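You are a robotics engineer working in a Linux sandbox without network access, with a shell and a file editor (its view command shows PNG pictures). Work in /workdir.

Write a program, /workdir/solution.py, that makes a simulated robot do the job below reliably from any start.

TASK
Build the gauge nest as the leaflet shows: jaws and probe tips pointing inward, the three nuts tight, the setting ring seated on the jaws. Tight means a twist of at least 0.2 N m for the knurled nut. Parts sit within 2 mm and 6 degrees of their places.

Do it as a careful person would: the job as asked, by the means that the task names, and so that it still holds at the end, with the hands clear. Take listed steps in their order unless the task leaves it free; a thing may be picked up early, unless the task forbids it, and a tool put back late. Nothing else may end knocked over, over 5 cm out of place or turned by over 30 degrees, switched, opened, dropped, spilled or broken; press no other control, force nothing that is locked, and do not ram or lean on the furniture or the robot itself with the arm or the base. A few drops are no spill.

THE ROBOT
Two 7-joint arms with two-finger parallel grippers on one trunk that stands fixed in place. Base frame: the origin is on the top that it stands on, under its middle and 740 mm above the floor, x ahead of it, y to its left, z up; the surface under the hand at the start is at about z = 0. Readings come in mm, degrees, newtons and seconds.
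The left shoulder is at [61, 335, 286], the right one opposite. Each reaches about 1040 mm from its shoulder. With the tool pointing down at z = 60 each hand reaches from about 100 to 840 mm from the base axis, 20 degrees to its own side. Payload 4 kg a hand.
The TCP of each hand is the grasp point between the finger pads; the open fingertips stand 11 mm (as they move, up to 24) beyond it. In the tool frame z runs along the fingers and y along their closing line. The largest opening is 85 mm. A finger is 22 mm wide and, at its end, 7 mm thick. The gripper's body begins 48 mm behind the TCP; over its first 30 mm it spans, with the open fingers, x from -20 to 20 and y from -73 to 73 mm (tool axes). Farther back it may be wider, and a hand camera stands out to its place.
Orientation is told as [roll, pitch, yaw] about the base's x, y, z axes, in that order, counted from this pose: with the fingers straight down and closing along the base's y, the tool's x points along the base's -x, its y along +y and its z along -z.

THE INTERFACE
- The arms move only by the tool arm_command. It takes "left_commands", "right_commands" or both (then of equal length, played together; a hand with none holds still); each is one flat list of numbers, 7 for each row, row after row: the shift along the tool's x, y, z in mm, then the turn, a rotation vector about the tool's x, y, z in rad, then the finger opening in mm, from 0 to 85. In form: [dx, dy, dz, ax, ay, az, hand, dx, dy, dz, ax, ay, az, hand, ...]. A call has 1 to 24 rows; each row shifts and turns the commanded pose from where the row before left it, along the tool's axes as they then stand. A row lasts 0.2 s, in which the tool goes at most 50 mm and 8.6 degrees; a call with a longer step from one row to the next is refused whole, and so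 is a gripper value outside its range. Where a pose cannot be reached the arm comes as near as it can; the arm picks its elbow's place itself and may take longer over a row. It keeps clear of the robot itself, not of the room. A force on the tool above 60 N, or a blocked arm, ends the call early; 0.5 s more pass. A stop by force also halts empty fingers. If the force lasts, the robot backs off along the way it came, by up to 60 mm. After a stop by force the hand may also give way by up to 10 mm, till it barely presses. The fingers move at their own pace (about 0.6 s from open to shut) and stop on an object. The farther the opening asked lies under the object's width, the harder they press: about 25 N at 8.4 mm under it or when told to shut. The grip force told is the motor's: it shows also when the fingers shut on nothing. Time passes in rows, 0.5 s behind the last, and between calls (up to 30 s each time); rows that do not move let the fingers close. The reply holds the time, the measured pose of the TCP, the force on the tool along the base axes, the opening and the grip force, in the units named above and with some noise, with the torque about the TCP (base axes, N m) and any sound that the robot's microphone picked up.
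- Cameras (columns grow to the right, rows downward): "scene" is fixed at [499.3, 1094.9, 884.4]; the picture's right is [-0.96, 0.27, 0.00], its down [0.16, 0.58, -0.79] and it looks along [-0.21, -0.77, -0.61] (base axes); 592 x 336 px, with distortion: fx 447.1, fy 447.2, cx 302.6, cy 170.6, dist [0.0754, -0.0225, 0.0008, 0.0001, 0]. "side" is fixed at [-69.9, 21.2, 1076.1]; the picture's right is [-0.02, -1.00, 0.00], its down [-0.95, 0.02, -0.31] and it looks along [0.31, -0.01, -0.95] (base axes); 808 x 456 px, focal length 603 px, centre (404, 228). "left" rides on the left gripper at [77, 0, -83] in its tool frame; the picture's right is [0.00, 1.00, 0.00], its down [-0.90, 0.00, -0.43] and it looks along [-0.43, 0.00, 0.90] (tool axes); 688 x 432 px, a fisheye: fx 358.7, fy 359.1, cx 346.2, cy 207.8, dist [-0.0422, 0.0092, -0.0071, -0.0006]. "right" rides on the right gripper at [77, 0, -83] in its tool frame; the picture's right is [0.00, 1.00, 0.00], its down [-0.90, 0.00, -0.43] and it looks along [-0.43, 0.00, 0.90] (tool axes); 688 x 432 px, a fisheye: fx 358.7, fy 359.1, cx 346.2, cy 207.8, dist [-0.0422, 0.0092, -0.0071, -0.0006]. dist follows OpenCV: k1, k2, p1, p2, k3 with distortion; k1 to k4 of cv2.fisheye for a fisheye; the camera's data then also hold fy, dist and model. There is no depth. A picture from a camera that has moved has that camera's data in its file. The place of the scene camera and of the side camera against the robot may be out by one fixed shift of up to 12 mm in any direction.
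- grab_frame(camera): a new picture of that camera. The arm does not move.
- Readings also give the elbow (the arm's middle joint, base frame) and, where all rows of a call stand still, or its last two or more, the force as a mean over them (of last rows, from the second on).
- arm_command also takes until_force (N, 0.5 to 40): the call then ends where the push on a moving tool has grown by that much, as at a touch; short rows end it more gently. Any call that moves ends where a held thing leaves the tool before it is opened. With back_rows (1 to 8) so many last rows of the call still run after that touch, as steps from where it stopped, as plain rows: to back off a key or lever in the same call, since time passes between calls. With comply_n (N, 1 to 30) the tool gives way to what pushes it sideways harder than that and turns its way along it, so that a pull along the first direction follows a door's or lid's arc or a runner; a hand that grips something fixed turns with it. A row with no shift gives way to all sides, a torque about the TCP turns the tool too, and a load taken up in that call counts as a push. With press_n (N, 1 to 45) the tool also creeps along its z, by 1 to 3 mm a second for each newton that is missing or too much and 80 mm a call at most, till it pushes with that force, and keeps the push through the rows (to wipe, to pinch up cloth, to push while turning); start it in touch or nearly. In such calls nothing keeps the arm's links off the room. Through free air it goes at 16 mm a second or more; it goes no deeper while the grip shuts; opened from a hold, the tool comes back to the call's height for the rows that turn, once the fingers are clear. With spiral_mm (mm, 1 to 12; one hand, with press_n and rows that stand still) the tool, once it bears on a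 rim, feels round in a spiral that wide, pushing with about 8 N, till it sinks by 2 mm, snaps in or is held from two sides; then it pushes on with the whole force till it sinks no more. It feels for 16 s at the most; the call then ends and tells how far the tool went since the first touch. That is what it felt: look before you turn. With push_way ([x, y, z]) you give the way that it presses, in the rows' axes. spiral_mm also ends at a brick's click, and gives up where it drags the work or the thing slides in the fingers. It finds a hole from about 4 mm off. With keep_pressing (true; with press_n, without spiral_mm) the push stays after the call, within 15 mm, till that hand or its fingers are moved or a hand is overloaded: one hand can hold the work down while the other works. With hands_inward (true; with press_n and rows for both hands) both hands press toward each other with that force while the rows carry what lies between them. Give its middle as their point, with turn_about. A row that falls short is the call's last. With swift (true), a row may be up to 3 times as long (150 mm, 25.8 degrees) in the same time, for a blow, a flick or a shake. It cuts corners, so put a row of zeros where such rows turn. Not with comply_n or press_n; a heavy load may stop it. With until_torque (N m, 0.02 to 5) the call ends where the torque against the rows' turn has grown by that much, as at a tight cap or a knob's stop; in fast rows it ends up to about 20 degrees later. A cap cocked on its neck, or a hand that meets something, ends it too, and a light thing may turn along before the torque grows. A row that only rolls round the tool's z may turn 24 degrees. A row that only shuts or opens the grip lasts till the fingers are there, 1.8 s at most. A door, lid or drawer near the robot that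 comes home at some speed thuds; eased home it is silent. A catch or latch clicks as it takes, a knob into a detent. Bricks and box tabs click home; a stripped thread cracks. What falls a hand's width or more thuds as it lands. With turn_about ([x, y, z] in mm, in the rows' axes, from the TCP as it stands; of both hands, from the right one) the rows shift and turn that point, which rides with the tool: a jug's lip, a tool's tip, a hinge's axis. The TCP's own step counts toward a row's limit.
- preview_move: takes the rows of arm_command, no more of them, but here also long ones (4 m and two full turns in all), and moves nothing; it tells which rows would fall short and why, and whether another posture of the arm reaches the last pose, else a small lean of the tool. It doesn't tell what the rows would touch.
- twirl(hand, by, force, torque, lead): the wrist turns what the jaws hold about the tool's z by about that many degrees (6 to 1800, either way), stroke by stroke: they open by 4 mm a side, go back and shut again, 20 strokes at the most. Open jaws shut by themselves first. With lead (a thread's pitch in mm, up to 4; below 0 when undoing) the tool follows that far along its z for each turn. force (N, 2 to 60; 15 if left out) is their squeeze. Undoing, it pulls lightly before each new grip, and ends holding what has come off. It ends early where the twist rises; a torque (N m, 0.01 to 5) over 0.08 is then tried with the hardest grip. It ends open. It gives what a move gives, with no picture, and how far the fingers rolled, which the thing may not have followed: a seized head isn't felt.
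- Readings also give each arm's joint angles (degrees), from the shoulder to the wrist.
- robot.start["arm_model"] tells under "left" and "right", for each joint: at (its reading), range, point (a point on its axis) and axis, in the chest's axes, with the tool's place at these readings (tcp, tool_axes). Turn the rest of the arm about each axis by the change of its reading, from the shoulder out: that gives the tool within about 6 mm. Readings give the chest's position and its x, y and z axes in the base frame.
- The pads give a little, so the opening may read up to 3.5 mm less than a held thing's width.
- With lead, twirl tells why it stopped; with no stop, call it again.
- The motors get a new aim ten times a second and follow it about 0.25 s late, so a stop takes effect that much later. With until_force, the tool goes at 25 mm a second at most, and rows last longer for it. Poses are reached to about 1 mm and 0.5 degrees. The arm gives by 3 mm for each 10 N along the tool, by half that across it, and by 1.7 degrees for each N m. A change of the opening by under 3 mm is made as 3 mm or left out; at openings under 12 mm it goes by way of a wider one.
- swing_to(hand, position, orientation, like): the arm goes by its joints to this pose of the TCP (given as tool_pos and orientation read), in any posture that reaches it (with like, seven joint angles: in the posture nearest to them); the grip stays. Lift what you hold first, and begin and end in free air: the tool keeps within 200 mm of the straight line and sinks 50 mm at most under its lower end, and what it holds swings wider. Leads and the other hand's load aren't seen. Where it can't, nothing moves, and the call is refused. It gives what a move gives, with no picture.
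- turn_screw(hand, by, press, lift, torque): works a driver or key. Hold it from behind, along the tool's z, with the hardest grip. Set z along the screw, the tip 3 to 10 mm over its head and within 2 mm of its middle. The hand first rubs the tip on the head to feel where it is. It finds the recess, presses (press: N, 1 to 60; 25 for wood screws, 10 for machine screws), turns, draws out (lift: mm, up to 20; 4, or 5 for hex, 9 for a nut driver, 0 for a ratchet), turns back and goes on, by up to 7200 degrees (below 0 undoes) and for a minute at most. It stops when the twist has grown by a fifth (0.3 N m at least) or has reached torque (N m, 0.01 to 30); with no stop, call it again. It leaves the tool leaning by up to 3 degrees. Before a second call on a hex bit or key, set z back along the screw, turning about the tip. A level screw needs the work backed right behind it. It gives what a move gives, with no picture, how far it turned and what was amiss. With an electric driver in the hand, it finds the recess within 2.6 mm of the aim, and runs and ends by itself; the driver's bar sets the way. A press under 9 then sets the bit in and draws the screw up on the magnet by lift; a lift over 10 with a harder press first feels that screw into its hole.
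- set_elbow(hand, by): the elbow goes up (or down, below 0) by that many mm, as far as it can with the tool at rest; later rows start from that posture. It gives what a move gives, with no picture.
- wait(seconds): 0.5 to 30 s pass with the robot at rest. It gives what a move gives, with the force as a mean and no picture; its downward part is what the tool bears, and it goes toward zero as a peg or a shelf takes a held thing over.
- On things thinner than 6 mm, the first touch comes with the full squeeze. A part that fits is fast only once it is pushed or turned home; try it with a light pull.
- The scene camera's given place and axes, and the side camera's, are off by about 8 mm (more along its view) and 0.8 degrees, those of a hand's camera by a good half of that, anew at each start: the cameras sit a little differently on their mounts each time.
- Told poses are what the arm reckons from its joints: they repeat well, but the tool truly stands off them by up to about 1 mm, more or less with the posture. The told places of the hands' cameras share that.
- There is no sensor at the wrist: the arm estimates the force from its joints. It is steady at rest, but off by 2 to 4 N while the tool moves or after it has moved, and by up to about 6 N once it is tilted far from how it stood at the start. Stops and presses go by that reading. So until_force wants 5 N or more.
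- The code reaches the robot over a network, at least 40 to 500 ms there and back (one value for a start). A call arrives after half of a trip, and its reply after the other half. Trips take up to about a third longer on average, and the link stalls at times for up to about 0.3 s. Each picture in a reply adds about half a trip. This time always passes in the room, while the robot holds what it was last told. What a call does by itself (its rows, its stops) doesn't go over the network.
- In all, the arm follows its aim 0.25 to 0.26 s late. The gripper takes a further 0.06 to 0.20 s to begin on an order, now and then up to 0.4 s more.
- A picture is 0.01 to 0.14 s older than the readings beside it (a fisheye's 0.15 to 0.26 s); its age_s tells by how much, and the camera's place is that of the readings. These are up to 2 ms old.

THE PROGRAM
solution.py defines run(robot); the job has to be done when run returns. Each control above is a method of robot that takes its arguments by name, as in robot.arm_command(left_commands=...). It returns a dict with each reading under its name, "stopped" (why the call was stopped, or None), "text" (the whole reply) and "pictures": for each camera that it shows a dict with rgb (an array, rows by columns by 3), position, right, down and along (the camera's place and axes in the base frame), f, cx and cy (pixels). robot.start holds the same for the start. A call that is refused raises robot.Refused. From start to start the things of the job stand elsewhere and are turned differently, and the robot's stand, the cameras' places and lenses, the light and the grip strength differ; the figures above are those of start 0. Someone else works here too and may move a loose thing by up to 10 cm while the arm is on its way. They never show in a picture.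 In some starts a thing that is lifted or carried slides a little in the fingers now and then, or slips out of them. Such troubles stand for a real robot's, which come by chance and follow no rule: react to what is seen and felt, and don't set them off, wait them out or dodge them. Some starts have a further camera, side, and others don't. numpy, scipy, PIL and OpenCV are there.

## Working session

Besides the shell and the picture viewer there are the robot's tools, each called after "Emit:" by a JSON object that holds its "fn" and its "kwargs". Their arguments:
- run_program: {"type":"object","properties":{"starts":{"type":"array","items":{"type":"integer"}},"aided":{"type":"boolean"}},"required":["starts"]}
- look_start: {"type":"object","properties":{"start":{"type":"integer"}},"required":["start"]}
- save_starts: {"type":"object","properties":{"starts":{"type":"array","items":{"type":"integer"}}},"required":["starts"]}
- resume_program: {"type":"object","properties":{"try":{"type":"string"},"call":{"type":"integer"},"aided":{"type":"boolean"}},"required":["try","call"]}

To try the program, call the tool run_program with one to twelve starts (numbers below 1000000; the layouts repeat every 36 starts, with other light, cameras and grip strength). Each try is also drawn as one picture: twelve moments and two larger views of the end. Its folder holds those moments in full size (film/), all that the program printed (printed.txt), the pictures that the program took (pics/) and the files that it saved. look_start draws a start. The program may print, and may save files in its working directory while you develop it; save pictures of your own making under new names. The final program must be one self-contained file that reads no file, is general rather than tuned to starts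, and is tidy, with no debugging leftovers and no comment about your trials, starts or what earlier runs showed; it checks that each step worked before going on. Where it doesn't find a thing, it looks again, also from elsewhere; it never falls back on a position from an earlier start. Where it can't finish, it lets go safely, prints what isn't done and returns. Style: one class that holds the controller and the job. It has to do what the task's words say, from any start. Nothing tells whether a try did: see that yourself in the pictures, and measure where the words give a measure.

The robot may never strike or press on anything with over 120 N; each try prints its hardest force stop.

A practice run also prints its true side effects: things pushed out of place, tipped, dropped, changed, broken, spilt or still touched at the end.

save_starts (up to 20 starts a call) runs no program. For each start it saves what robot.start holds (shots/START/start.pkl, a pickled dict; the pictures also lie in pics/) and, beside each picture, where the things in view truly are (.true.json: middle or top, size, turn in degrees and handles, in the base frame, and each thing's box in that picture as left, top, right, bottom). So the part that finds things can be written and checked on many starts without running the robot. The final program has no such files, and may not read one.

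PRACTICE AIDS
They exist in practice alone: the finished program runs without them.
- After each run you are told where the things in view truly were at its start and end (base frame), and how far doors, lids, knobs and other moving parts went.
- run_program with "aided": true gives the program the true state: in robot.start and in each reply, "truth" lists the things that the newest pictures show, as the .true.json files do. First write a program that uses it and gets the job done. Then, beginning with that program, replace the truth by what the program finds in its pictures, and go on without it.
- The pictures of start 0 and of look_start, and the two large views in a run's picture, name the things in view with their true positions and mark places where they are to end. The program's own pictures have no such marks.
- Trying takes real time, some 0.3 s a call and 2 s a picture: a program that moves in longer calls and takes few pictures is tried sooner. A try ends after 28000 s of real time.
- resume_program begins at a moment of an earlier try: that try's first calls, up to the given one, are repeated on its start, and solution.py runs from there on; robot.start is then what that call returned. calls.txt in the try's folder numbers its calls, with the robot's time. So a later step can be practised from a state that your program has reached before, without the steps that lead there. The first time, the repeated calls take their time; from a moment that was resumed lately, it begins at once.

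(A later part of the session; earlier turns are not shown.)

```bash
cd /workdir; cat src/h_stock.py; cat src/g_motion.py
```

```text
    # ---- keeping track of the parts

    def loose(self, kind=None):
        return [part for part in self.parts if part.seat is None and kind in (None, part.kind)]

    def free_seats(self, kind):
        taken = [part.seat for part in self.parts if part.kind == kind]
        return [seat for seat in range(KINDS[kind].count) if seat not in taken]

    def missing(self, score=0.0):
        """The kinds of which not all parts are known with this score."""
        return [kind for kind in KINDS
                if sum(part.kind == kind and part.score >= score for part in self.parts) < KINDS[kind].count]

    def forget(self, part):
        self.parts = [other for other in self.parts if other is not part]

    def rivals(self, find, others):
        """Those of the others that show at the same place as a find, in its view."""
        view = find.views[-1]

        def spot(part):
            return project(view, middle_of(part.kind, part.pose))
        reach = 11 * view.focal[0] / distance(view.pose, find.pose)
        return [other for other in others if other.kind == find.kind and np.linalg.norm(spot(other) - spot(find)) < reach]

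    def has_room(self, kind, pose):
        """Whether a part could be at this pose without standing inside a fitted one."""
        part = new_part(kind, pose)
        return not any(reaches_into(part, other) or reaches_into(other, part) for other in self.parts if other.seat is not None)

    def enter(self, find):
        """Lists a find unless a better one is listed in its place; of each kind only the best are kept."""
        rivals = self.rivals(find, self.parts)
        if find.score < DOUBTFUL or (find.score < SURE and self.rivals(find, self.phantoms)):
            return
        if any(rival.seat is not None or rival.score > find.score for rival in rivals):
            return
        for rival in rivals:
            self.forget(rival)
        self.parts.append(find)
        if len(self.loose(find.kind)) > len(self.free_seats(find.kind)):
            self.forget(min(self.loose(find.kind), key=lambda part: part.score))

    def take_stock(self, view, kinds):
        for kind in kinds:
            for find in parts_in(view, kind, self.plate, self.bench_region(0), KINDS[kind].rests[:1]):
                self.enter(find)
        self.update_relief()

    def bench_region(self, margin):
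        region = cv2.morphologyEx(self.bare.astype(np.uint8), cv2.MORPH_CLOSE, square(100))
        return (cv2.dilate(region, square(margin)) > 0) | (off_plate(self.plate, MAP_POINTS) < 0)

    def candidates(self, view, least):
        """The few things in a view that look most like a missing part, however it may lie."""
        sure = [part for part in self.parts if part.score >= SURE]
        finds = [find for kind in self.missing(SURE)
                 for find in parts_in(view, kind, self.plate, self.bench_region(40), KINDS[kind].rests)
                 if find.score > least and not self.rivals(find, sure + self.phantoms * (find.score < SURE))]
        return sorted(finds, key=lambda find: -find.score)[:4]

    def follow_up(self, view):
        """Goes to look closely at what may be a missing part, and lists it if that bears it out."""
        for find in self.candidates(view, 0.45):
            if find.kind in self.missing(SURE) and (closer := self.inspect(find.pose[:3, 3] * [1, 1, 0], 260, find.views)):
                self.refine(find, closer)
                self.enter(find)
                self.phantoms += [find] * (find.score < DOUBTFUL)
        self.update_relief()

    def refine(self, part, view):
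        """Locates a part anew with one more view; it may turn out to rest otherwise, or to lean on something."""
        kind, traits, views = part.kind, KINDS[part.kind], [*part.views[-2:], view]
        pose, score = fit_part([view], kind, part.pose, self.plate, reaches=(8, 5, 3, 2, 2))
        leaning = not any(np.linalg.norm(pose[2] - (shift(z=level) @ grounded(kind, rest))[2]) < 0.1
                          for level in (0, PLATE_TOP) for rest in traits.rests)
        if score < 1.05 or leaning or kind == 'nut':
            px = project(view, carry(pose if score >= DOUBTFUL else part.pose, traits.mark))
            resting, merit = fit_resting(view, kind, px, self.plate, traits.rests)
            if merit > max(score + (-0.1 if leaning else 0.04), DOUBTFUL) and (score < DOUBTFUL or not lie_alike(kind, pose, resting)):
                pose, score = resting, merit
        if len(views) > 1 and self.relief_without(part)[cells_of(corners_of(kind, pose))][:, 6].any():
            start, seen_in = (pose, view) if score >= max(part.score - 0.1, DOUBTFUL) else (part.pose, views[-2])
            fits = [fit for fit in fits_propped(views, kind, start, seen_in, self.plate) if self.has_room(kind, fit[0])]
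            propped, merit = max(fits, key=lambda fit: fit[1], default=(pose, 0.0))
            if (merit > self.has_room(kind, pose) * fit_part(views, kind, pose, self.plate)[1] + 0.08
                    and (score < DOUBTFUL or not lie_alike(kind, pose, propped))):
                pose, score = propped, merit
        part.score = score * self.has_room(kind, pose)
        if part.score >= DOUBTFUL:
            part.pose, part.views = pose, views

    def sweep(self, focus, done):
        """Gives views of the bench that this hand has within reach, from a focus outward, but for the points done()."""
        points, tried = MAP_POINTS[::10, ::10], np.zeros(MAP_SIZE, bool)[::10, ::10]
        within = np.linalg.norm(points[..., :2] - self.arms[self.hand].shoulder[:2], axis=-1) < 830
        within &= ~np.any([off_solid(points + 5 * Z, pillar) < 10 for pillar in self.pillars], axis=0)
        for _ in range(20):
            near_bench = cv2.dilate(self.bare.astype(np.uint8), square(100))[::10, ::10] > 0
            wanted = within & near_bench & ~self.seen[::10, ::10] & ~tried & ~done(points)
            crowd = cv2.GaussianBlur(wanted.astype(np.float32), (0, 0), 5) * wanted
            if crowd.max() < 0.06:
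                return
            crowd *= (crowd >= 0.06) / (150 + np.linalg.norm(points - focus(), axis=-1)) ** 2
            point = points[np.unravel_index(crowd.argmax(), crowd.shape)]
            tried |= np.linalg.norm(points - point, axis=-1) < 70
            yield from filter(None, [self.inspect(point, 430)])

    def survey(self):
        """Looks over the bench until the plate, all parts and their surroundings have been seen."""
        def focus():
            return self.plate[:3, 3] - 200 * Y if self.calibrated else self.arms[self.hand].shoulder * [1, 0.5, 0] + 250 * X

        def done(points):
            aside = np.all([np.linalg.norm(points - part.pose[:3, 3], axis=-1) > 170 for part in self.parts], axis=0)
            return (points[..., 0] <= 0) | (aside & (not self.missing(SURE)))
        for view in self.sweep(focus, done):
            views = [view]
            if not self.calibrated:
                self.views.append(view)
                views = self.views if self.locate_plate() else []
            for view in views:
                if view.hand in self.calibrated:
                    self.take_stock(view, KINDS)

    def locate_plate(self):
        self.plate = find_plate(self.views, self.seen, self.bare)
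        self.update_relief()
        if self.plate is not None and not self.calibrate():
            self.plate = None
            self.update_relief()
        return self.plate is not None

    def search(self):
        """Looks for missing parts: from several sides where one was lost, then all around the plate with each hand."""
        def done(points):
            return (points[..., 0] < -70) | (off_plate(self.plate, points) > 700) | (not self.missing(SURE))
        views = []
        for reach in () if self.lost_at is None else (270, 270, 400, 400):
            views += filter(None, [self.inspect(self.lost_at, reach, views)])
            if len(views) < 2:
                continue
            self.check_free_seats(views[:2])
            for view, other in itertools.permutations(views[-2:]):
                for find in self.candidates(view, 0.2):
                    self.refine(find, other)
                    self.enter(find)
            self.update_relief()
            if not self.missing(SURE):
                return
        for hand in (self.hand, HANDS[self.hand == 'left']):
            if self.missing():
                self.use(hand)
                self.seen[:] = False
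                for view in self.sweep(lambda: self.plate[:3, 3] if self.lost_at is None else self.lost_at, done):
                    self.follow_up(view)
        if self.missing():
            self.patience -= 12
            raise Setback('not found: a ' + ', a '.join(self.missing()))

    def seat_score(self, part, views):
        """How well the views show a part in its very place; None if they do not show that place."""
        views, shape = [self.screened(view, part) for view in views], SHAPES[part.kind]
        if max(seen_edges(view, shape, part.pose).share for view in views) < 0.35:
            return None
        x, support = fit_edges(lambda x: [(view, shape, part.pose @ nudge(x)) for view in views],
                               (2, 2, 2, 3, 3, 3), (4, 3, 2, 2))
        if part.kind == 'probe' and lacks_mark(views, 'probe', part.pose @ nudge(x)):
            return 0.0
        return support * (np.linalg.norm(x[:3]) < 3.5 and np.linalg.norm(x[3:]) < 6)

    def sits(self, part, views):
        score = self.seat_score(part, views)
        return score is None or score > 0.48

    def check_free_seats(self, views):
        """Lists missing parts that turn out to have dropped right into their seats."""
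        for kind in self.missing():
            for seat, stand in itertools.product(self.free_seats(kind), (NUT_START, 3, 0) if kind == 'nut' else (0,)):
                part = new_part(kind, shift(z=stand) @ self.plate @ seats_of(kind)[seat])
                if kind in self.missing() and seat in self.free_seats(kind) and (self.seat_score(part, views) or 0) > 0.58:
                    part.seat = seat
                    self.parts.append(part)

    def review(self):
        """Checks the fitted parts from two sides, unless a nut holds them; one that has moved counts as lost there."""
        views, clamped = [], [part.seat for part in self.parts if part.tight]
        for _ in range(2):
            views += filter(None, [self.inspect(self.plate[:3, 3], 290, views)])
        for part in self.parts:
            fast = part.kind in ('jaw', 'nut') and part.seat in clamped
            if views and part.seat is not None and not fast and not self.sits(part, views):
                self.give_up_on(part, f'a {part.kind} has left its seat')
        self.reviewed = True

    def give_up_on(self, part, reason):
        self.forget(part)
        self.lost_at = part.pose[:3, 3] * [1, 1, 0]
        raise Setback(reason)


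# ---------------------------------------------------------------- the controller and the job

Setback = RuntimeError          # a step did not work; the job may try it again
STILL = np.zeros(6)             # a row that does not move
PATIENCE = 40                   # so many steps in a row may bring the nest no further


class NestBuilder:
    def __init__(self, robot):
        self.robot, self.reading = robot, robot.start
        chest = np.array(robot.start['chest position'])
        self.aim = {hand: self.tool(hand) for hand in HANDS}
        self.opening = {hand: 85.0 for hand in HANDS}
        self.arms = {hand: make_arm(robot.start['arm_model'][hand], chest, self.aim[hand]) for hand in HANDS}
        self.shoulders = np.array([self.arms[hand].shoulder for hand in HANDS])
        self.pillars = [TRUNK_BAR, TRUNK_FOOT] + [
            solid_of(np.vstack([circle(top * [1, 1, k], Z, 52, np.arange(8) / 8)[0] for k in (0, 1.2)]))
            for top in self.shoulders]
        self.hand, self.parked = 'right', {hand: self.joints(hand) for hand in HANDS}
        self.mount, self.tint, self.calibrated, self.views = {}, {}, set(), []
        self.plate, self.parts, self.phantoms, self.held, self.lost_at = None, [], [], None, None
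        self.reviewed, self.refused, self.misses, self.patience = False, {hand: [] for hand in HANDS}, [], PATIENCE
        for hand in HANDS:
            view = make_view(robot.start['pictures'][hand])
            self.mount[hand], self.tint[hand] = inverse(self.aim[hand]) @ view.pose, bench_tint(view)
            self.views.append(self.study(hand, view))
        self.redraw_map()

    # ---- readings

    def tool(self, hand):
        pose = shift(*self.reading[hand + '_tool_pos'])
        pose[:3, :3] = Rotation.from_euler('xyz', self.reading[hand + '_orientation'], degrees=True).as_matrix()
        return pose @ DOWN

    def joints(self, hand):
        return np.array(self.reading[hand + '_joint angles'])

    def width(self, hand):
        return self.reading[hand + '_grip_width']

    def call(self, control, **arguments):
        """Runs a control that moves and gives the reason of a stop; notices when the held part is gone."""
        self.reading = control(**arguments)
        hand, stopped = self.hand, self.reading['stopped']
        if stopped:
            self.aim[hand] = self.tool(hand)
        if self.held and ('left the tool' in (stopped or '') or self.width(hand) < self.held.width - 6):
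            kind, self.held, self.aim[hand] = self.held.kind, None, self.tool(hand)
            self.lost_at, self.reviewed = self.aim[hand][:3, 3] * [1, 1, 0], False
            raise Setback(f'a {kind} slipped out of the fingers')
        return stopped

    # ---- moving the hand that is in use

    def send(self, steps, openings=None, **options):
        openings = openings or [self.opening[self.hand]] * len(steps)
        rows = [float(number) for step, opening in zip(steps, openings) for number in (*step, opening)]
        return self.call(self.robot.arm_command, **{self.hand + '_commands': rows}, **options)

    def move(self, goal, step=20.0, twist=6.0, **options):
        """Moves the tool along a straight line; gives the reason if it was stopped on the way."""
        start = self.aim[self.hand]
        line, spin = goal[:3, 3] - start[:3, 3], rotation_between(start, goal)
        count = int(np.ceil(max(np.linalg.norm(line) / step, np.linalg.norm(spin) / twist, 1)))
        steps = [[*((start @ turn(spin, k / count))[:3, :3].T @ line / count), *np.radians(spin / count)]
                 for k in range(count)]
        for first in range(0, count, 24):
            if stopped := self.send(steps[first:first + 24], **options):
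                return stopped
        self.aim[self.hand] = goal if distance(goal, self.tool(self.hand)) < 4 else self.tool(self.hand)
        return None

    def lift(self, height):
        self.move(shift(z=height) @ self.aim[self.hand])

    def grip(self, opening):
        self.opening[self.hand] = float(np.clip(opening, 0, 85))
        self.send([STILL])

    def swing(self, joints, goal=None, splits=2):
        """Goes to a posture by the joints, in shorter swings if the robot refuses the whole one."""
        hand = self.hand
        goal = tool_at(self.arms[hand], joints)[0] if goal is None else goal
        angles = Rotation.from_matrix((goal @ DOWN)[:3, :3]).as_euler('xyz', degrees=True)
        try:
            stopped = self.call(self.robot.swing_to, hand=hand, position=goal[:3, 3].tolist(), orientation=angles.tolist(),
                                like=joints.tolist())
        except self.robot.Refused:
            if not splits:
                self.refused[hand].append(joints)
                raise Setback(f'the robot finds no way for the {hand} arm') from None
            self.swing((self.joints(hand) + joints) / 2, splits=splits - 1)
            return self.swing(joints, goal, splits - 1)
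        if stopped or distance(goal, self.tool(hand)) > 4:
            self.aim[hand] = self.tool(hand)
            self.refused[hand].append(joints)
            raise Setback(f'the {hand} arm did not get to its place: {stopped}')
        self.aim[hand] = goal

    def travel(self, joints, goal=None):
        way = self.route(joints)
        if way is None:
            self.refused[self.hand].append(joints)
            raise Setback(f'no clear way for the {self.hand} arm')
        for via in way[:-1]:
            self.swing(via)
        self.swing(joints, goal)

    def parking(self, hand):
        """Clear postures out on the arm's own side, those that leave the other arm the most room first."""
        arm, side = self.arms[hand], 1 if hand == 'left' else -1
        joints = np.vstack([postures(arm, shift(*arm.shoulder[:2], 320) @ turn(Z, side * pan) @ shift(out) @ DOWN, (0, -15, 15))[0]
                            for pan in range(0, 81, 10) for out in (290, 360, 430)])
        joints = joints[self.clearance(hand, joints, False) > 22]
        return joints[np.argsort(-aloofness(arm, joints))]

    def park(self, hand):
        arm, self.hand = self.arms[hand], hand
        for joints in self.parking(hand)[:12]:
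            if aloofness(arm, joints)[0] < aloofness(arm, self.joints(hand))[0] + 40:
                break
            if self.route(joints):
                self.travel(joints)
                break
        self.parked[hand] = self.joints(hand)

    def use(self, hand):
        """Takes the other arm out of the way and gets this one ready."""
        self.park(HANDS[hand == 'left'])
        self.hand = hand
        if self.calibrated and hand not in self.calibrated and not self.calibrate():
            raise Setback(f'the {hand} camera does not make out the plate')

    # ---- planning motions

    def clearance(self, hand, joints, fingers=True):
        """For rows of joint angles: how far the arm stays from the room, the other arm, itself and refused postures."""
        arm, other = self.arms[hand], HANDS[hand == 'left']
        load = FITS[self.held.kind].radius if fingers and self.held else 0
        centres, radii, count = body_balls(arm, joints, self.opening[hand] if fingers else None, load)
        gaps = np.minimum(off_relief(self.relief, centres), off_trunk(centres))
        stance = self.joints(other) if hand == self.hand else self.parked[other]
        others, sizes, _ = body_balls(self.arms[other], stance, self.opening[other])
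        gaps = np.minimum(gaps, (np.linalg.norm(centres[:, :, None] - others[0], axis=-1) - sizes).min(-1) - 8)
        for owner, near in ((other, slice(None)), (hand, slice(count + 5))):
            top = self.arms[owner].shoulder
            gaps[:, near] = np.minimum(gaps[:, near], off_segment(centres[:, near], top * [1, 1, 0], top) - 58)
        own = np.linalg.norm(centres[:, :count, None] - centres[:, None, -5:], axis=-1) - radii[-5:]
        gaps[:, :count] = np.minimum(gaps[:, :count], own.min(-1))
        barred = [np.abs(np.atleast_2d(joints) - refused).max(1) - 10 for refused in self.refused[hand]]
        return np.min([(gaps - radii).min(1), *(3 * gap for gap in barred)], axis=0)

    def posture(self, hand, goal, *onward, margin=12.0):
        """The handiest clear posture for a tool pose, from which the tool can go on to further poses; or None."""
        arm = self.arms[hand]
        joints, swivels = postures(arm, goal)
        if not len(joints):
            return None
        gaps, room, later = self.clearance(hand, joints, not onward), joint_room(arm, joints), joints
        for pose in onward:
            later, reached = settle(arm, later, pose, 6)
            gaps = np.where(reached, np.minimum(gaps, self.clearance(hand, later, False)), 0)
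            room = np.minimum(room, joint_room(arm, later))
        costs = (np.abs(swivels) + np.maximum(45 - gaps, 0) + np.maximum(25 - room, 0) + 3 * np.maximum(joints[:, 0] - 95, 0)
                 + 0.1 * np.abs(joints - self.joints(hand)).sum(1) + np.where((gaps < margin) | (room < 3), np.inf, 0))
        best = costs.argmin()
        return Record(joints=joints[best], cost=costs[best]) if costs[best] < np.inf else None

    def sweep_is_clear(self, a, b, margin):
        joints = a + np.linspace(0, 1, 3 + int(np.abs(b - a).max() / 2.5))[:, None] * (b - a)
        path = tool_at(self.arms[self.hand], joints)[:, :3, 3]
        if off_segment(path, path[0], path[-1] + 1e-3).max() > 150 or path[:, 2].min() < path[[0, -1], 2].min() - 30:
            return False
        gaps = self.clearance(self.hand, joints)
        return gaps.min() >= min(margin, gaps[0] - 2, gaps[-1] - 2)

    def route(self, goal, margin=22.0):
        """Postures that lead to the goal posture by clear swings, or None."""
        arm, start = self.arms[self.hand], self.joints(self.hand)
        if self.sweep_is_clear(start, goal, margin):
            return [goal]
        detours = itertools.product(np.linspace(0, 1, 5), (0, 40, 100, 200, 320), (0, 0.3, -0.3), (0, 0.14, -0.14))
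        shares, lifts, pulls, sides = np.array(list(detours)).T
        seeds = start + shares[:, None] * (goal - start)
        tools = tool_at(arm, seeds)
        tools[:, 2, 3] = np.interp(shares, (0, 1), tools[[0, -1], 2, 3]) + lifts
        inward = (arm.shoulder - tools[:, :3, 3]) * [1, 1, 0]
        tools[:, :3, 3] += pulls[:, None] * inward + sides[:, None] * np.cross(Z, inward)
        vias, reached = settle(arm, seeds, tools, 8)
        vias = vias[reached & (joint_room(arm, vias) > 3)]
        nodes = np.vstack([start, vias[self.clearance(self.hand, vias) >= margin], goal])
        costs = 25 + np.linalg.norm((nodes[:, None] - nodes) * [1, 1, 1, 1, 0.5, 0.5, 0.2], axis=-1)
        queue, done = [(0.0, 0.0, (0,))], set()
        while queue:
            _, cost, way = heapq.heappop(queue)
            here = way[-1]
            if here in done or (here and not self.sweep_is_clear(nodes[way[-2]], nodes[here], margin)):
                continue
            if here == len(nodes) - 1:
                return list(nodes[list(way[1:])])
            done.add(here)
            for there in set(range(len(nodes))) - done:
                spent = cost + costs[here, there]
                heapq.heappush(queue, (spent + costs[there, -1] * (there < len(nodes) - 1), spent, way + (there,)))
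        return None

    # ---- looking

    def study(self, hand, view):
        view.hand, view.tool = hand, self.tool(hand)
        view.pose = view.tool @ self.mount[hand]
        view.screens = moved_solids(view.tool, finger_screens(self.width(hand))) + self.pillars
        view.colours, view.free = colours_of(view, self.tint[hand]), open_pixels(view)
        return view

    def look(self):
        self.send([STILL])
        return self.study(self.hand, make_view(self.robot.grab_frame(camera=self.hand)['pictures'][self.hand]))

    def screened(self, view, but=None):
        """The view with the parts on and near the plate among the things that hide."""
        near = [part for part in self.parts if part is not but and off_plate(self.plate, part.pose[:3, 3]) < 60]
        solids = [solid for part in near for solid in moved_solids(part.pose, SHAPES[part.kind].solids)]
        return Record(**{**vars(view), 'screens': view.screens + solids})

    def inspect(self, point, reach, unlike=(), aside=0.0):
        """Goes to look at a point, if it can from another side than the given views; None if it cannot go."""
        options, mount = [], self.mount[self.hand]
        for yaw, pitch, share in itertools.product(range(0, 360, 30), (0, 17, -15), (1.0, 0.8)):
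            tool = turn(Z, yaw) @ turn(Y, pitch) @ DOWN
            tool[:3, 3] = point - carry(tool @ mount, share * reach * unit(np.array([aside, -0.15, 1])))
            if hidden(point[None] + 5 * Z, (tool @ mount)[:3, 3], self.pillars)[0]:
                continue
            if found := self.posture(self.hand, tool, margin=25):
                alike = sum(max(0, 100 - angle_between(view.tool, tool)) for view in unlike)
                options.append((found.cost + 0.5 * abs(pitch) + 100 * (1 - share) + 2 * alike, found.joints, tool))
        for _, joints, tool in sorted(options, key=lambda option: option[0])[:5]:
            if self.route(joints):
                self.travel(joints, tool)
                view = self.look()
                self.chart([view])
                return view
        return None

    def calibrate(self):
        """Finds the camera's true place on the hand, and the first time the plate's pose, from three sides."""
        hand, views = self.hand, []
        for reach, aside in ((350, 0.4), (260, 0.0), (350, -0.4)):
            views += filter(None, [self.inspect(self.plate[:3, 3], reach, views, aside)])
        if not any(angle_between(a.tool, b.tool) > 70 for a, b in itertools.combinations(views, 2)):
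            return False
        sights = [self.screened(view) for view in views]

        def fit(shape, mount, pose, reaches):
            def unpack(x):
                return mount @ nudge(x[:6]), shift(*x[6:8]) @ pose @ turn(Z, x[8])

            def scene(x):
                camera, place = unpack(x)
                for view in sights:
                    view.pose = view.tool @ camera
                return [(view, shape, place) for view in sights]
            x, support = fit_edges(scene, (5, 5, 10, 0.8, 0.8, 0.8, 15, 15, 3), reaches)
            scene(x)
            return *unpack(x), support

        mount, plate, _ = fit(PLATE_RIM, self.mount[hand], self.plate, (22, 16, 12, 8, 5, 3))
        if not self.calibrated:
            plate = max((plate @ turn(Z, yaw) for yaw in np.arange(0, 360, 1.5)),
                        key=lambda pose: sum(edge_support(view, PLATE, pose) for view in sights[:2]))
        mount, plate, support = fit(PLATE, mount, plate, (5, 4, 3, 2, 2))
        if support > 0.6:
            self.mount[hand], self.plate = mount, self.plate if self.calibrated else plate
            self.calibrated.add(hand)
            self.views += views
            self.redraw_map()
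        return support > 0.6

    def sight_plate(self, view):
        """The plate's pose as this close view shows it, which takes out the arm's own error here."""
        view = self.screened(view)
        x, support = fit_edges(lambda x: [(view, PLATE, self.plate @ nudge(x))], (1, 1, 0.4, 0.15, 0.15, 0.4), (4, 3, 2, 2))
        return self.plate @ nudge(x) if support > 0.4 else self.plate

    # ---- the map

    def chart(self, views):
        for view in views:
            seen, bare = seen_on_map(view)
            self.seen |= seen
            self.bare |= bare
        self.update_relief()

    def redraw_map(self):
        """Draws the map anew from the kept views, with the cameras as they are known now."""
        self.seen, self.bare = np.zeros(MAP_SIZE, bool), np.zeros(MAP_SIZE, bool)
        for view in self.views:
            view.pose = view.tool @ self.mount[view.hand]
        self.chart(self.views)

    def update_relief(self):
        plate = heights_of([] if self.plate is None else [(PLATE, self.plate)])
        clear = np.any([self.bare, cv2.dilate(plate, square(24)) > 0, *map(shade_of, self.parts)], axis=0)
        self.fixtures = np.maximum(plate, unknown_heights(clear, bench_extent(self.bare, self.shoulders)))
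        self.relief = self.relief_without(None)

    def relief_without(self, but):
        parts = [(SHAPES[part.kind], part.pose) for part in self.parts if part is not but]
        return relief_of(np.maximum(self.fixtures, heights_of(parts)))
```

```bash
cd /workdir; cat dev/h3.py; cat dev/base.py; cat dev/ev.sh dev/lg.sh dev/ed.py
```

```text
import zlib, traceback, os
class Counted:
    def __init__(s,robot,n=0): s.r=robot; s.n=n; s.start=robot.start; s.Refused=robot.Refused
    def __getattr__(s,k):
        f=getattr(s.r,k)
        def call(**a): s.n+=1; s.last=f(**a); return s.last
        return call
def six(A,B):
    D=inverse(A)@B; return np.r_[D[:3,3],rotation_between(A,B)].round(1)
_print=print
def print(*a,**k):
    if k or a[0]!='Setback:' or 'quiet' not in MODE: _print(*a,**k)
MODE=open('/workdir/dev/mode.txt').read().split()
class Test(NestBuilder):
    nv=0; tag=''; rec=None; gf=0
    def note(s,*a): log(f'[{s.robot.n} {s.reading["time"]:.0f}s]',*a)
    def state(s):
        h=s.hand; r=s.reading
        return f'F {np.round(r[h+"_contact_force"],0)} Mz {r[h+"_wrist_torque"][2]} w {s.width(h)} err {(s.tool(h)-s.aim[h])[:3,3].round(1)} {(r["stopped"] or "")[:50]}'
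    def save(s):
        d={k:v for k,v in vars(s).items() if k not in('n0','redraw_map','robot','reading','views','relief','phantoms')}
        d['bare']=np.any([s.bare,*map(shade_of,s.parts)],0)
        strip=lambda p:Record(**{**vars(p),'views':[]})
        d['parts']=[strip(p) for p in s.parts]; d['held']=s.held and Record(**{**vars(s.held),'part':strip(s.held.part)})
        d['last']={k:v for k,v in s.reading.items() if k.startswith(('left','right','time'))}
        os.makedirs('st',exist_ok=True); open(f'st/{s.robot.n}.pz','wb').write(zlib.compress(pickle.dumps(d),1))
    def next_step(s):
        s.save(); n=sum(p.seat is not None for p in s.parts); s.n0=min(getattr(s,'n0',99),n)
        if 'once' in MODE and n>s.n0: return False
        try: return super().next_step()
        except Setback as e: s.note('SETBACK',e); raise
    def look(s):
        v=super().look(); v.n=s.robot.n; os.makedirs('vw',exist_ok=True)
        pickle.dump(dict(jpg=cv2.imencode('.png',v.rgb)[1],hand=v.hand,tool=v.tool,pose=v.pose,focal=v.focal,centre=v.centre,dist=v.dist,screens=v.screens,tint=s.tint[v.hand],plate=s.plate,truth=s.robot.last.get('truth'),parts=[Record(**{**vars(p),'views':[]}) for p in s.parts]),open(f'vw/{v.n}.pkl','wb'))
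        return v
    def call(s,c,**a):
        try: return super().call(c,**a)
        finally:
            r=s.reading; more=[(k,v) for k,v in r.items() if not k.startswith(('left_','right_','chest')) and k not in('text','pictures','truth','stopped','time') and 'allow a turn' not in k and not k.startswith('stopped')]
            more=[m for m in more if m[0]!='stops so far']
            if more or (r['stopped'] and 'until_force' not in a): s.note('   TEXT',(r['stopped'] or '')[:70],more)
    def inspect(s,point,reach,unlike=(),aside=0.0):
        v=super().inspect(point,reach,unlike,aside); s.note('inspect',s.hand,point.round(),reach,'->',v.tool[:3,3].round() if v else None); return v
    def calibrate(s):
        m=s.mount[s.hand]; ok=super().calibrate(); s.note('calibrate',s.hand,ok,six(m,s.mount[s.hand]),s.plate[:3,3],round(heading(s.plate),2)); return ok
    def get_bearings(s):
        super().get_bearings(); s.note('STOCK',' '.join(f'{p.kind[0]}({p.pose[0,3]:.0f},{p.pose[1,3]:.0f}){p.score:.2f}' for p in sorted(s.parts,key=lambda p:p.kind)),bench_extent(s.bare,s.shoulders))
    def park(s,h):
        n=s.robot.n; super().park(h)
        if s.robot.n>n: s.note('park',h,s.aim[h][:3,3].round(),s.joints(h))
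    def refine(s,p,v):
        P=p.pose; super().refine(p,v); s.note(' refine',p.kind,six(P,p.pose),round(p.score,2),*([] if p.pose[2,2]>.999 and p.pose[2,3]<7.5 else [p.pose[2].round(2)]))
    def pick(s,p):
        g=p.grasp; s.note('PICK',p.hand,p.part.kind,p.part.pose[:3,3].round(),'tilt %.0f w %d cost %.0f'%(np.degrees(np.arccos(min(-(g.pose@g.hold)[2,2],1))),g.width,p.cost),'seat %d'%p.seating.seat if hasattr(p,'seating') else 'MOVE')
        super().pick(p); s.note(' lifted',s.state())
    def advance(s,kind):
        if 'drag' in MODE:
            s.dn=getattr(s,'dn',0)+1; ks=['nut','cradle','probe','jaw','ring']*2
            if s.dn>1: s.note('NOW',[(p.pose[:3,3].round(),p.pose[2,:3].round(1)) for p in s.loose(s.dk) if np.linalg.norm(p.pose[:2,3]-s.dp)<130])
            if s.dn>len(ks): raise KeyError
            global touches,_touches
            _touches=globals().get('_touches',touches); lean=(0,35,50,20)[(s.dn+int(s.robot.start['right_tool_pos'][0]))%4]
            touches=lambda *a:[t for t in _touches(*a) if t.cost==lean]
            plan=cheapest(filter(None,map(s.drag_plan,s.loose(ks[s.dn-1])[-2:])))
            s.dk=ks[s.dn-1]; s.dp=plan.part.pose[:2,3] if plan else np.zeros(2)
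            return plan and s.drag(plan)
        super().advance(kind)
    def drag(s,p):
        s.note('DRAG',p.hand,p.part.kind,p.part.pose[:3,3].round(),(p.end-p.start)[:3,3].round(),p.start[:3,2].round(2),round(p.cost)); super().drag(p)
    def measure_hold(s,v):
        H=s.held.hold
        try: super().measure_hold(v)
        finally: s.note(' hold',six(inverse(H),inverse(s.held.hold)),'sup %.2f'%edge_support(v,SHAPES[s.held.kind],v.tool@inverse(s.held.hold)))
    def sight_plate(s,v):
        P=super().sight_plate(v); s.note(' plate',six(s.plate,P),'sup %.2f'%edge_support(s.screened(v),PLATE,P)); return P
    def send(s,steps,openings=None,**o):
        r=super().send(steps,openings,**o)
        if s.rec is not None: s.rec.append(round(100*s.reading[s.hand+'_wrist_torque'][2])); s.gf=max(s.gf,s.reading[s.hand+'_gripper_force'])
        if 'turn_about' in o and (r or s.robot.n%8==0): s.note('  run',s.state(),s.joints(s.hand).round())
        if 'spiral_mm' in o: s.note('  spiral',s.tool(s.hand)[:3,3],s.state()[:40])
        if 'push_way' in o: s.note('  dragged',s.tool(s.hand)[:3,3],s.state()[:40])
        if 'until_torque' in o: s.note('  stroke',s.state(),s.joints(s.hand).round())
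        if 'until_force' in o and r: s.note('  touch',s.tool(s.hand)[:3,3],'w',s.width(s.hand))
        return r
    def lower(s,g):
        ok=super().lower(g); s.note(' lower',ok,six(g,s.tool(s.hand))); return ok
    def run_down(s,*a):
        if 'fast' not in MODE: super().run_down(*a)
    def nip_up(s,*a):
        if 'fast' in MODE: return True
        s.rec=[]; ok=super().nip_up(*a); R=np.array(s.rec[:len(s.rec)//17*17]).reshape(-1,17); s.note(' nip',ok,s.gf,len(R),*([(R[:,6:16].mean(0)-R[:,:5].mean()).round().astype(int),(R[:,6:16].mean(1)-R[:,:5].mean(1)).round().astype(int)] if len(R) else [])); s.rec=None; return ok
    def seat_score(s,p,V):
        if 'fast' in MODE and p.kind=='nut' and p.tight: p.pose=shift(z=NUT_START)@p.pose; return 1
        sc=super().seat_score(p,V); s.note(' sits',p.kind,sc and round(sc,2)); return sc
    def fit(s,seating):
        if 'toss' in MODE:
            if not hasattr(s,'rng'): s.rng=np.random.default_rng(int(abs(s.robot.start['right_tool_pos'][0])*100)); s.tossed={}
            k=s.held.kind
            if s.tossed.get(k,0)<(1 if k in('ring','probe') else 2) and s.rng.random()<0.6:
                for _ in range(30):
                    a=s.aim[s.hand]; p=a[:3,3]+s.rng.random()*(s.plate[:3,3]-a[:3,3])*[1,1,0]; p[2]=95+20*s.rng.random()
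                    T=shift(*p)@turn(Z,s.rng.random()*360)@turn(Y,s.rng.random()*(20 if k=='ring' else 30 if k=='nut' else 60))@turn(Z,s.rng.random()*360)@DOWN
                    f=s.posture(s.hand,T,margin=20)
                    if f and s.route(f.joints):
                        s.tossed[k]=s.tossed.get(k,0)+1; s.travel(f.joints,T); s.held=None; s.grip(85); s.lost_at,s.reviewed=p*[1,1,0],False
                        raise Setback(f'TOSSED {k} {p.round()}')
        super().fit(seating)
    def release(s,pose,seat=None):
        s.note(' release',pose[:3,3].round(),seat); return super().release(pose,seat)
def restore(robot,path,cls=Test):
    b=cls.__new__(cls); vars(b).update(pickle.loads(zlib.decompress(open(path,'rb').read())))
    b.robot,b.reading,b.views,b.phantoms=Counted(robot,int(path.split('/')[-1][:-3])),{**b.last,'stopped':None},[],[]
    b.redraw_map=b.update_relief; b.misses=getattr(b,'misses',[]); b.patience=40
    b.update_relief(); return b
def run(robot):
    RESUME=open('/workdir/dev/resume.txt').read().strip()
    if RESUME: RESUME=min((f'/workdir/runs/{p}.pz' for p in RESUME.split()),key=lambda p:np.abs(np.array([pickle.loads(zlib.decompress(open(p,'rb').read()))['last'][k] for k in ('left_tool_pos','right_tool_pos')])-[robot.start['left_tool_pos'],robot.start['right_tool_pos']]).sum())
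    b=restore(robot,RESUME) if RESUME else Test(Counted(robot))
    try: b.build()
    except Exception: log(traceback.format_exc()); print(traceback.format_exc()[-600:])
    b.note('END',b.not_done(),'cpu',time.process_time())
import json, pickle, time
np.set_printoptions(suppress=True, precision=2, linewidth=200)
NAMES={'stepped jaw':'jaw','knurled nut':'nut','probe cradle':'cradle','gauge probe':'probe','setting ring':'ring'}
def layout_of(robot):
    D=json.load(open('/workdir/dev/layouts.json'))
    key=np.array(robot.start['right_tool_pos']+robot.start['left_tool_pos'])
    k=min(D,key=lambda k:np.abs(np.array(D[k]['key'])-key).sum())
    log('layout',k,np.abs(np.array(D[k]['key'])-key).sum())
    return D[k]
def true_pose(t):
    k=NAMES[t['name']]
    P=shift(*t['centre'][:2],7.0 if k=='probe' else 0)@turn(Z,t['yaw']+(180 if k in('jaw','probe') else 0))
    return P@shift(1.2) if k=='probe' else P
def dev_heights(L):
    px,py=L['plate']; H=np.zeros(MAP_SIZE,np.int16); x,y=MAP_POINTS[...,0],MAP_POINTS[...,1]
    for cx,cy,half in ((px+265,py-100,290),(px+249,py+488,215)):
        T=[t for t in L['things'] if t['name']=='leaflet' and abs(t['centre'][1]-cy)<150]
        if T: cx,cy,half=*T[0]['centre'][:2],215
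        m=(np.abs(y-cy)<half)&(x>cx-110); H[m]=np.maximum(H[m],np.clip(2*(x[m]-cx+110),0,275))
    H[np.hypot(x-px-55,y-py-316)<45]=70
    H[(np.abs(x-px+45)<62)&(np.abs(y-py+394)<27)]=23
    H[(y<py-660)|(x>px+400)]=2000
    return H
def keep(name,view,**more):
    v=dict(vars(view)); v['image']=np.clip(255*(view.image/255)**(1/1.4),0,255).round().astype(np.uint8) if 'rgb' not in v else None; v.update(more)
    pickle.dump(v,open(f'v_{name}.pkl','wb'))
_make_view=make_view
def make_view(p):
    v=_make_view(p); v.rgb=np.array(p['rgb']); return v
def log(*a):
    with open('log.txt','a') as f: print(*a,file=f)
#!/bin/bash
# events only
for r in "$@"; do echo "== $r"; bash /workdir/dev/lg.sh $r '  run \|sits\| plate \| hold \|touch\| lifted\|lower True\| park \|calibrate\|STOCK\|nip True\|held thing\|refine.*\] 0\.[0-5]' | sed 's/^\[\([0-9]*\) [0-9]*s\]/\1/; s/SETBACK/!/; s/refine/rf/; s/release/rel/; s/PICK/P/' | awk '{k=$0; sub(/^[0-9]* /,"",k); if(k==p){n++}else{if(n)printf " x%d",n+1; n=0; printf "\n%s",$0}; p=k} END{print ""}' ; done
#!/bin/bash
# usage: lg.sh run_dir [extra grep -v pattern]
grep -v -e ' inspect ' -e '^ *File' -e '^  *~' -e '^    [a-z]' -e 'TEXT None \[("[a-z]* joints allow' -e 'TEXT.*the force on the tool changed' ${2:+-e "$2"} /workdir/runs/$1/log.txt | sed 's/stopped in row \([0-9]*\) ([a-z]* hand): /stop@\1 /; s/\(\.\) /  /g; s/  */ /g; s/\[ /[/g; s/ \]/]/g; s/; the commanded.*//; s/ F \[.*stop@.*//; s/-0 /0 /g' | cut -c1-${W:-150}
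def sub(path,old,new):
    s=open(path).read(); assert s.count(old)==1,(path,old[:40],s.count(old)); open(path,'w').write(s.replace(old,new))
def between(path,a,b,new):
    s=open(path).read(); i=s.index(a); j=s.index(b,i); open(path,'w').write(s[:i]+new+s[j:])
J,G,F,S,FI,H,P='src/i_job.py','src/g_motion.py','src/f_grasp.py','src/h_stock.py','src/f_find.py','dev/h3.py','dev/plan.py'
```

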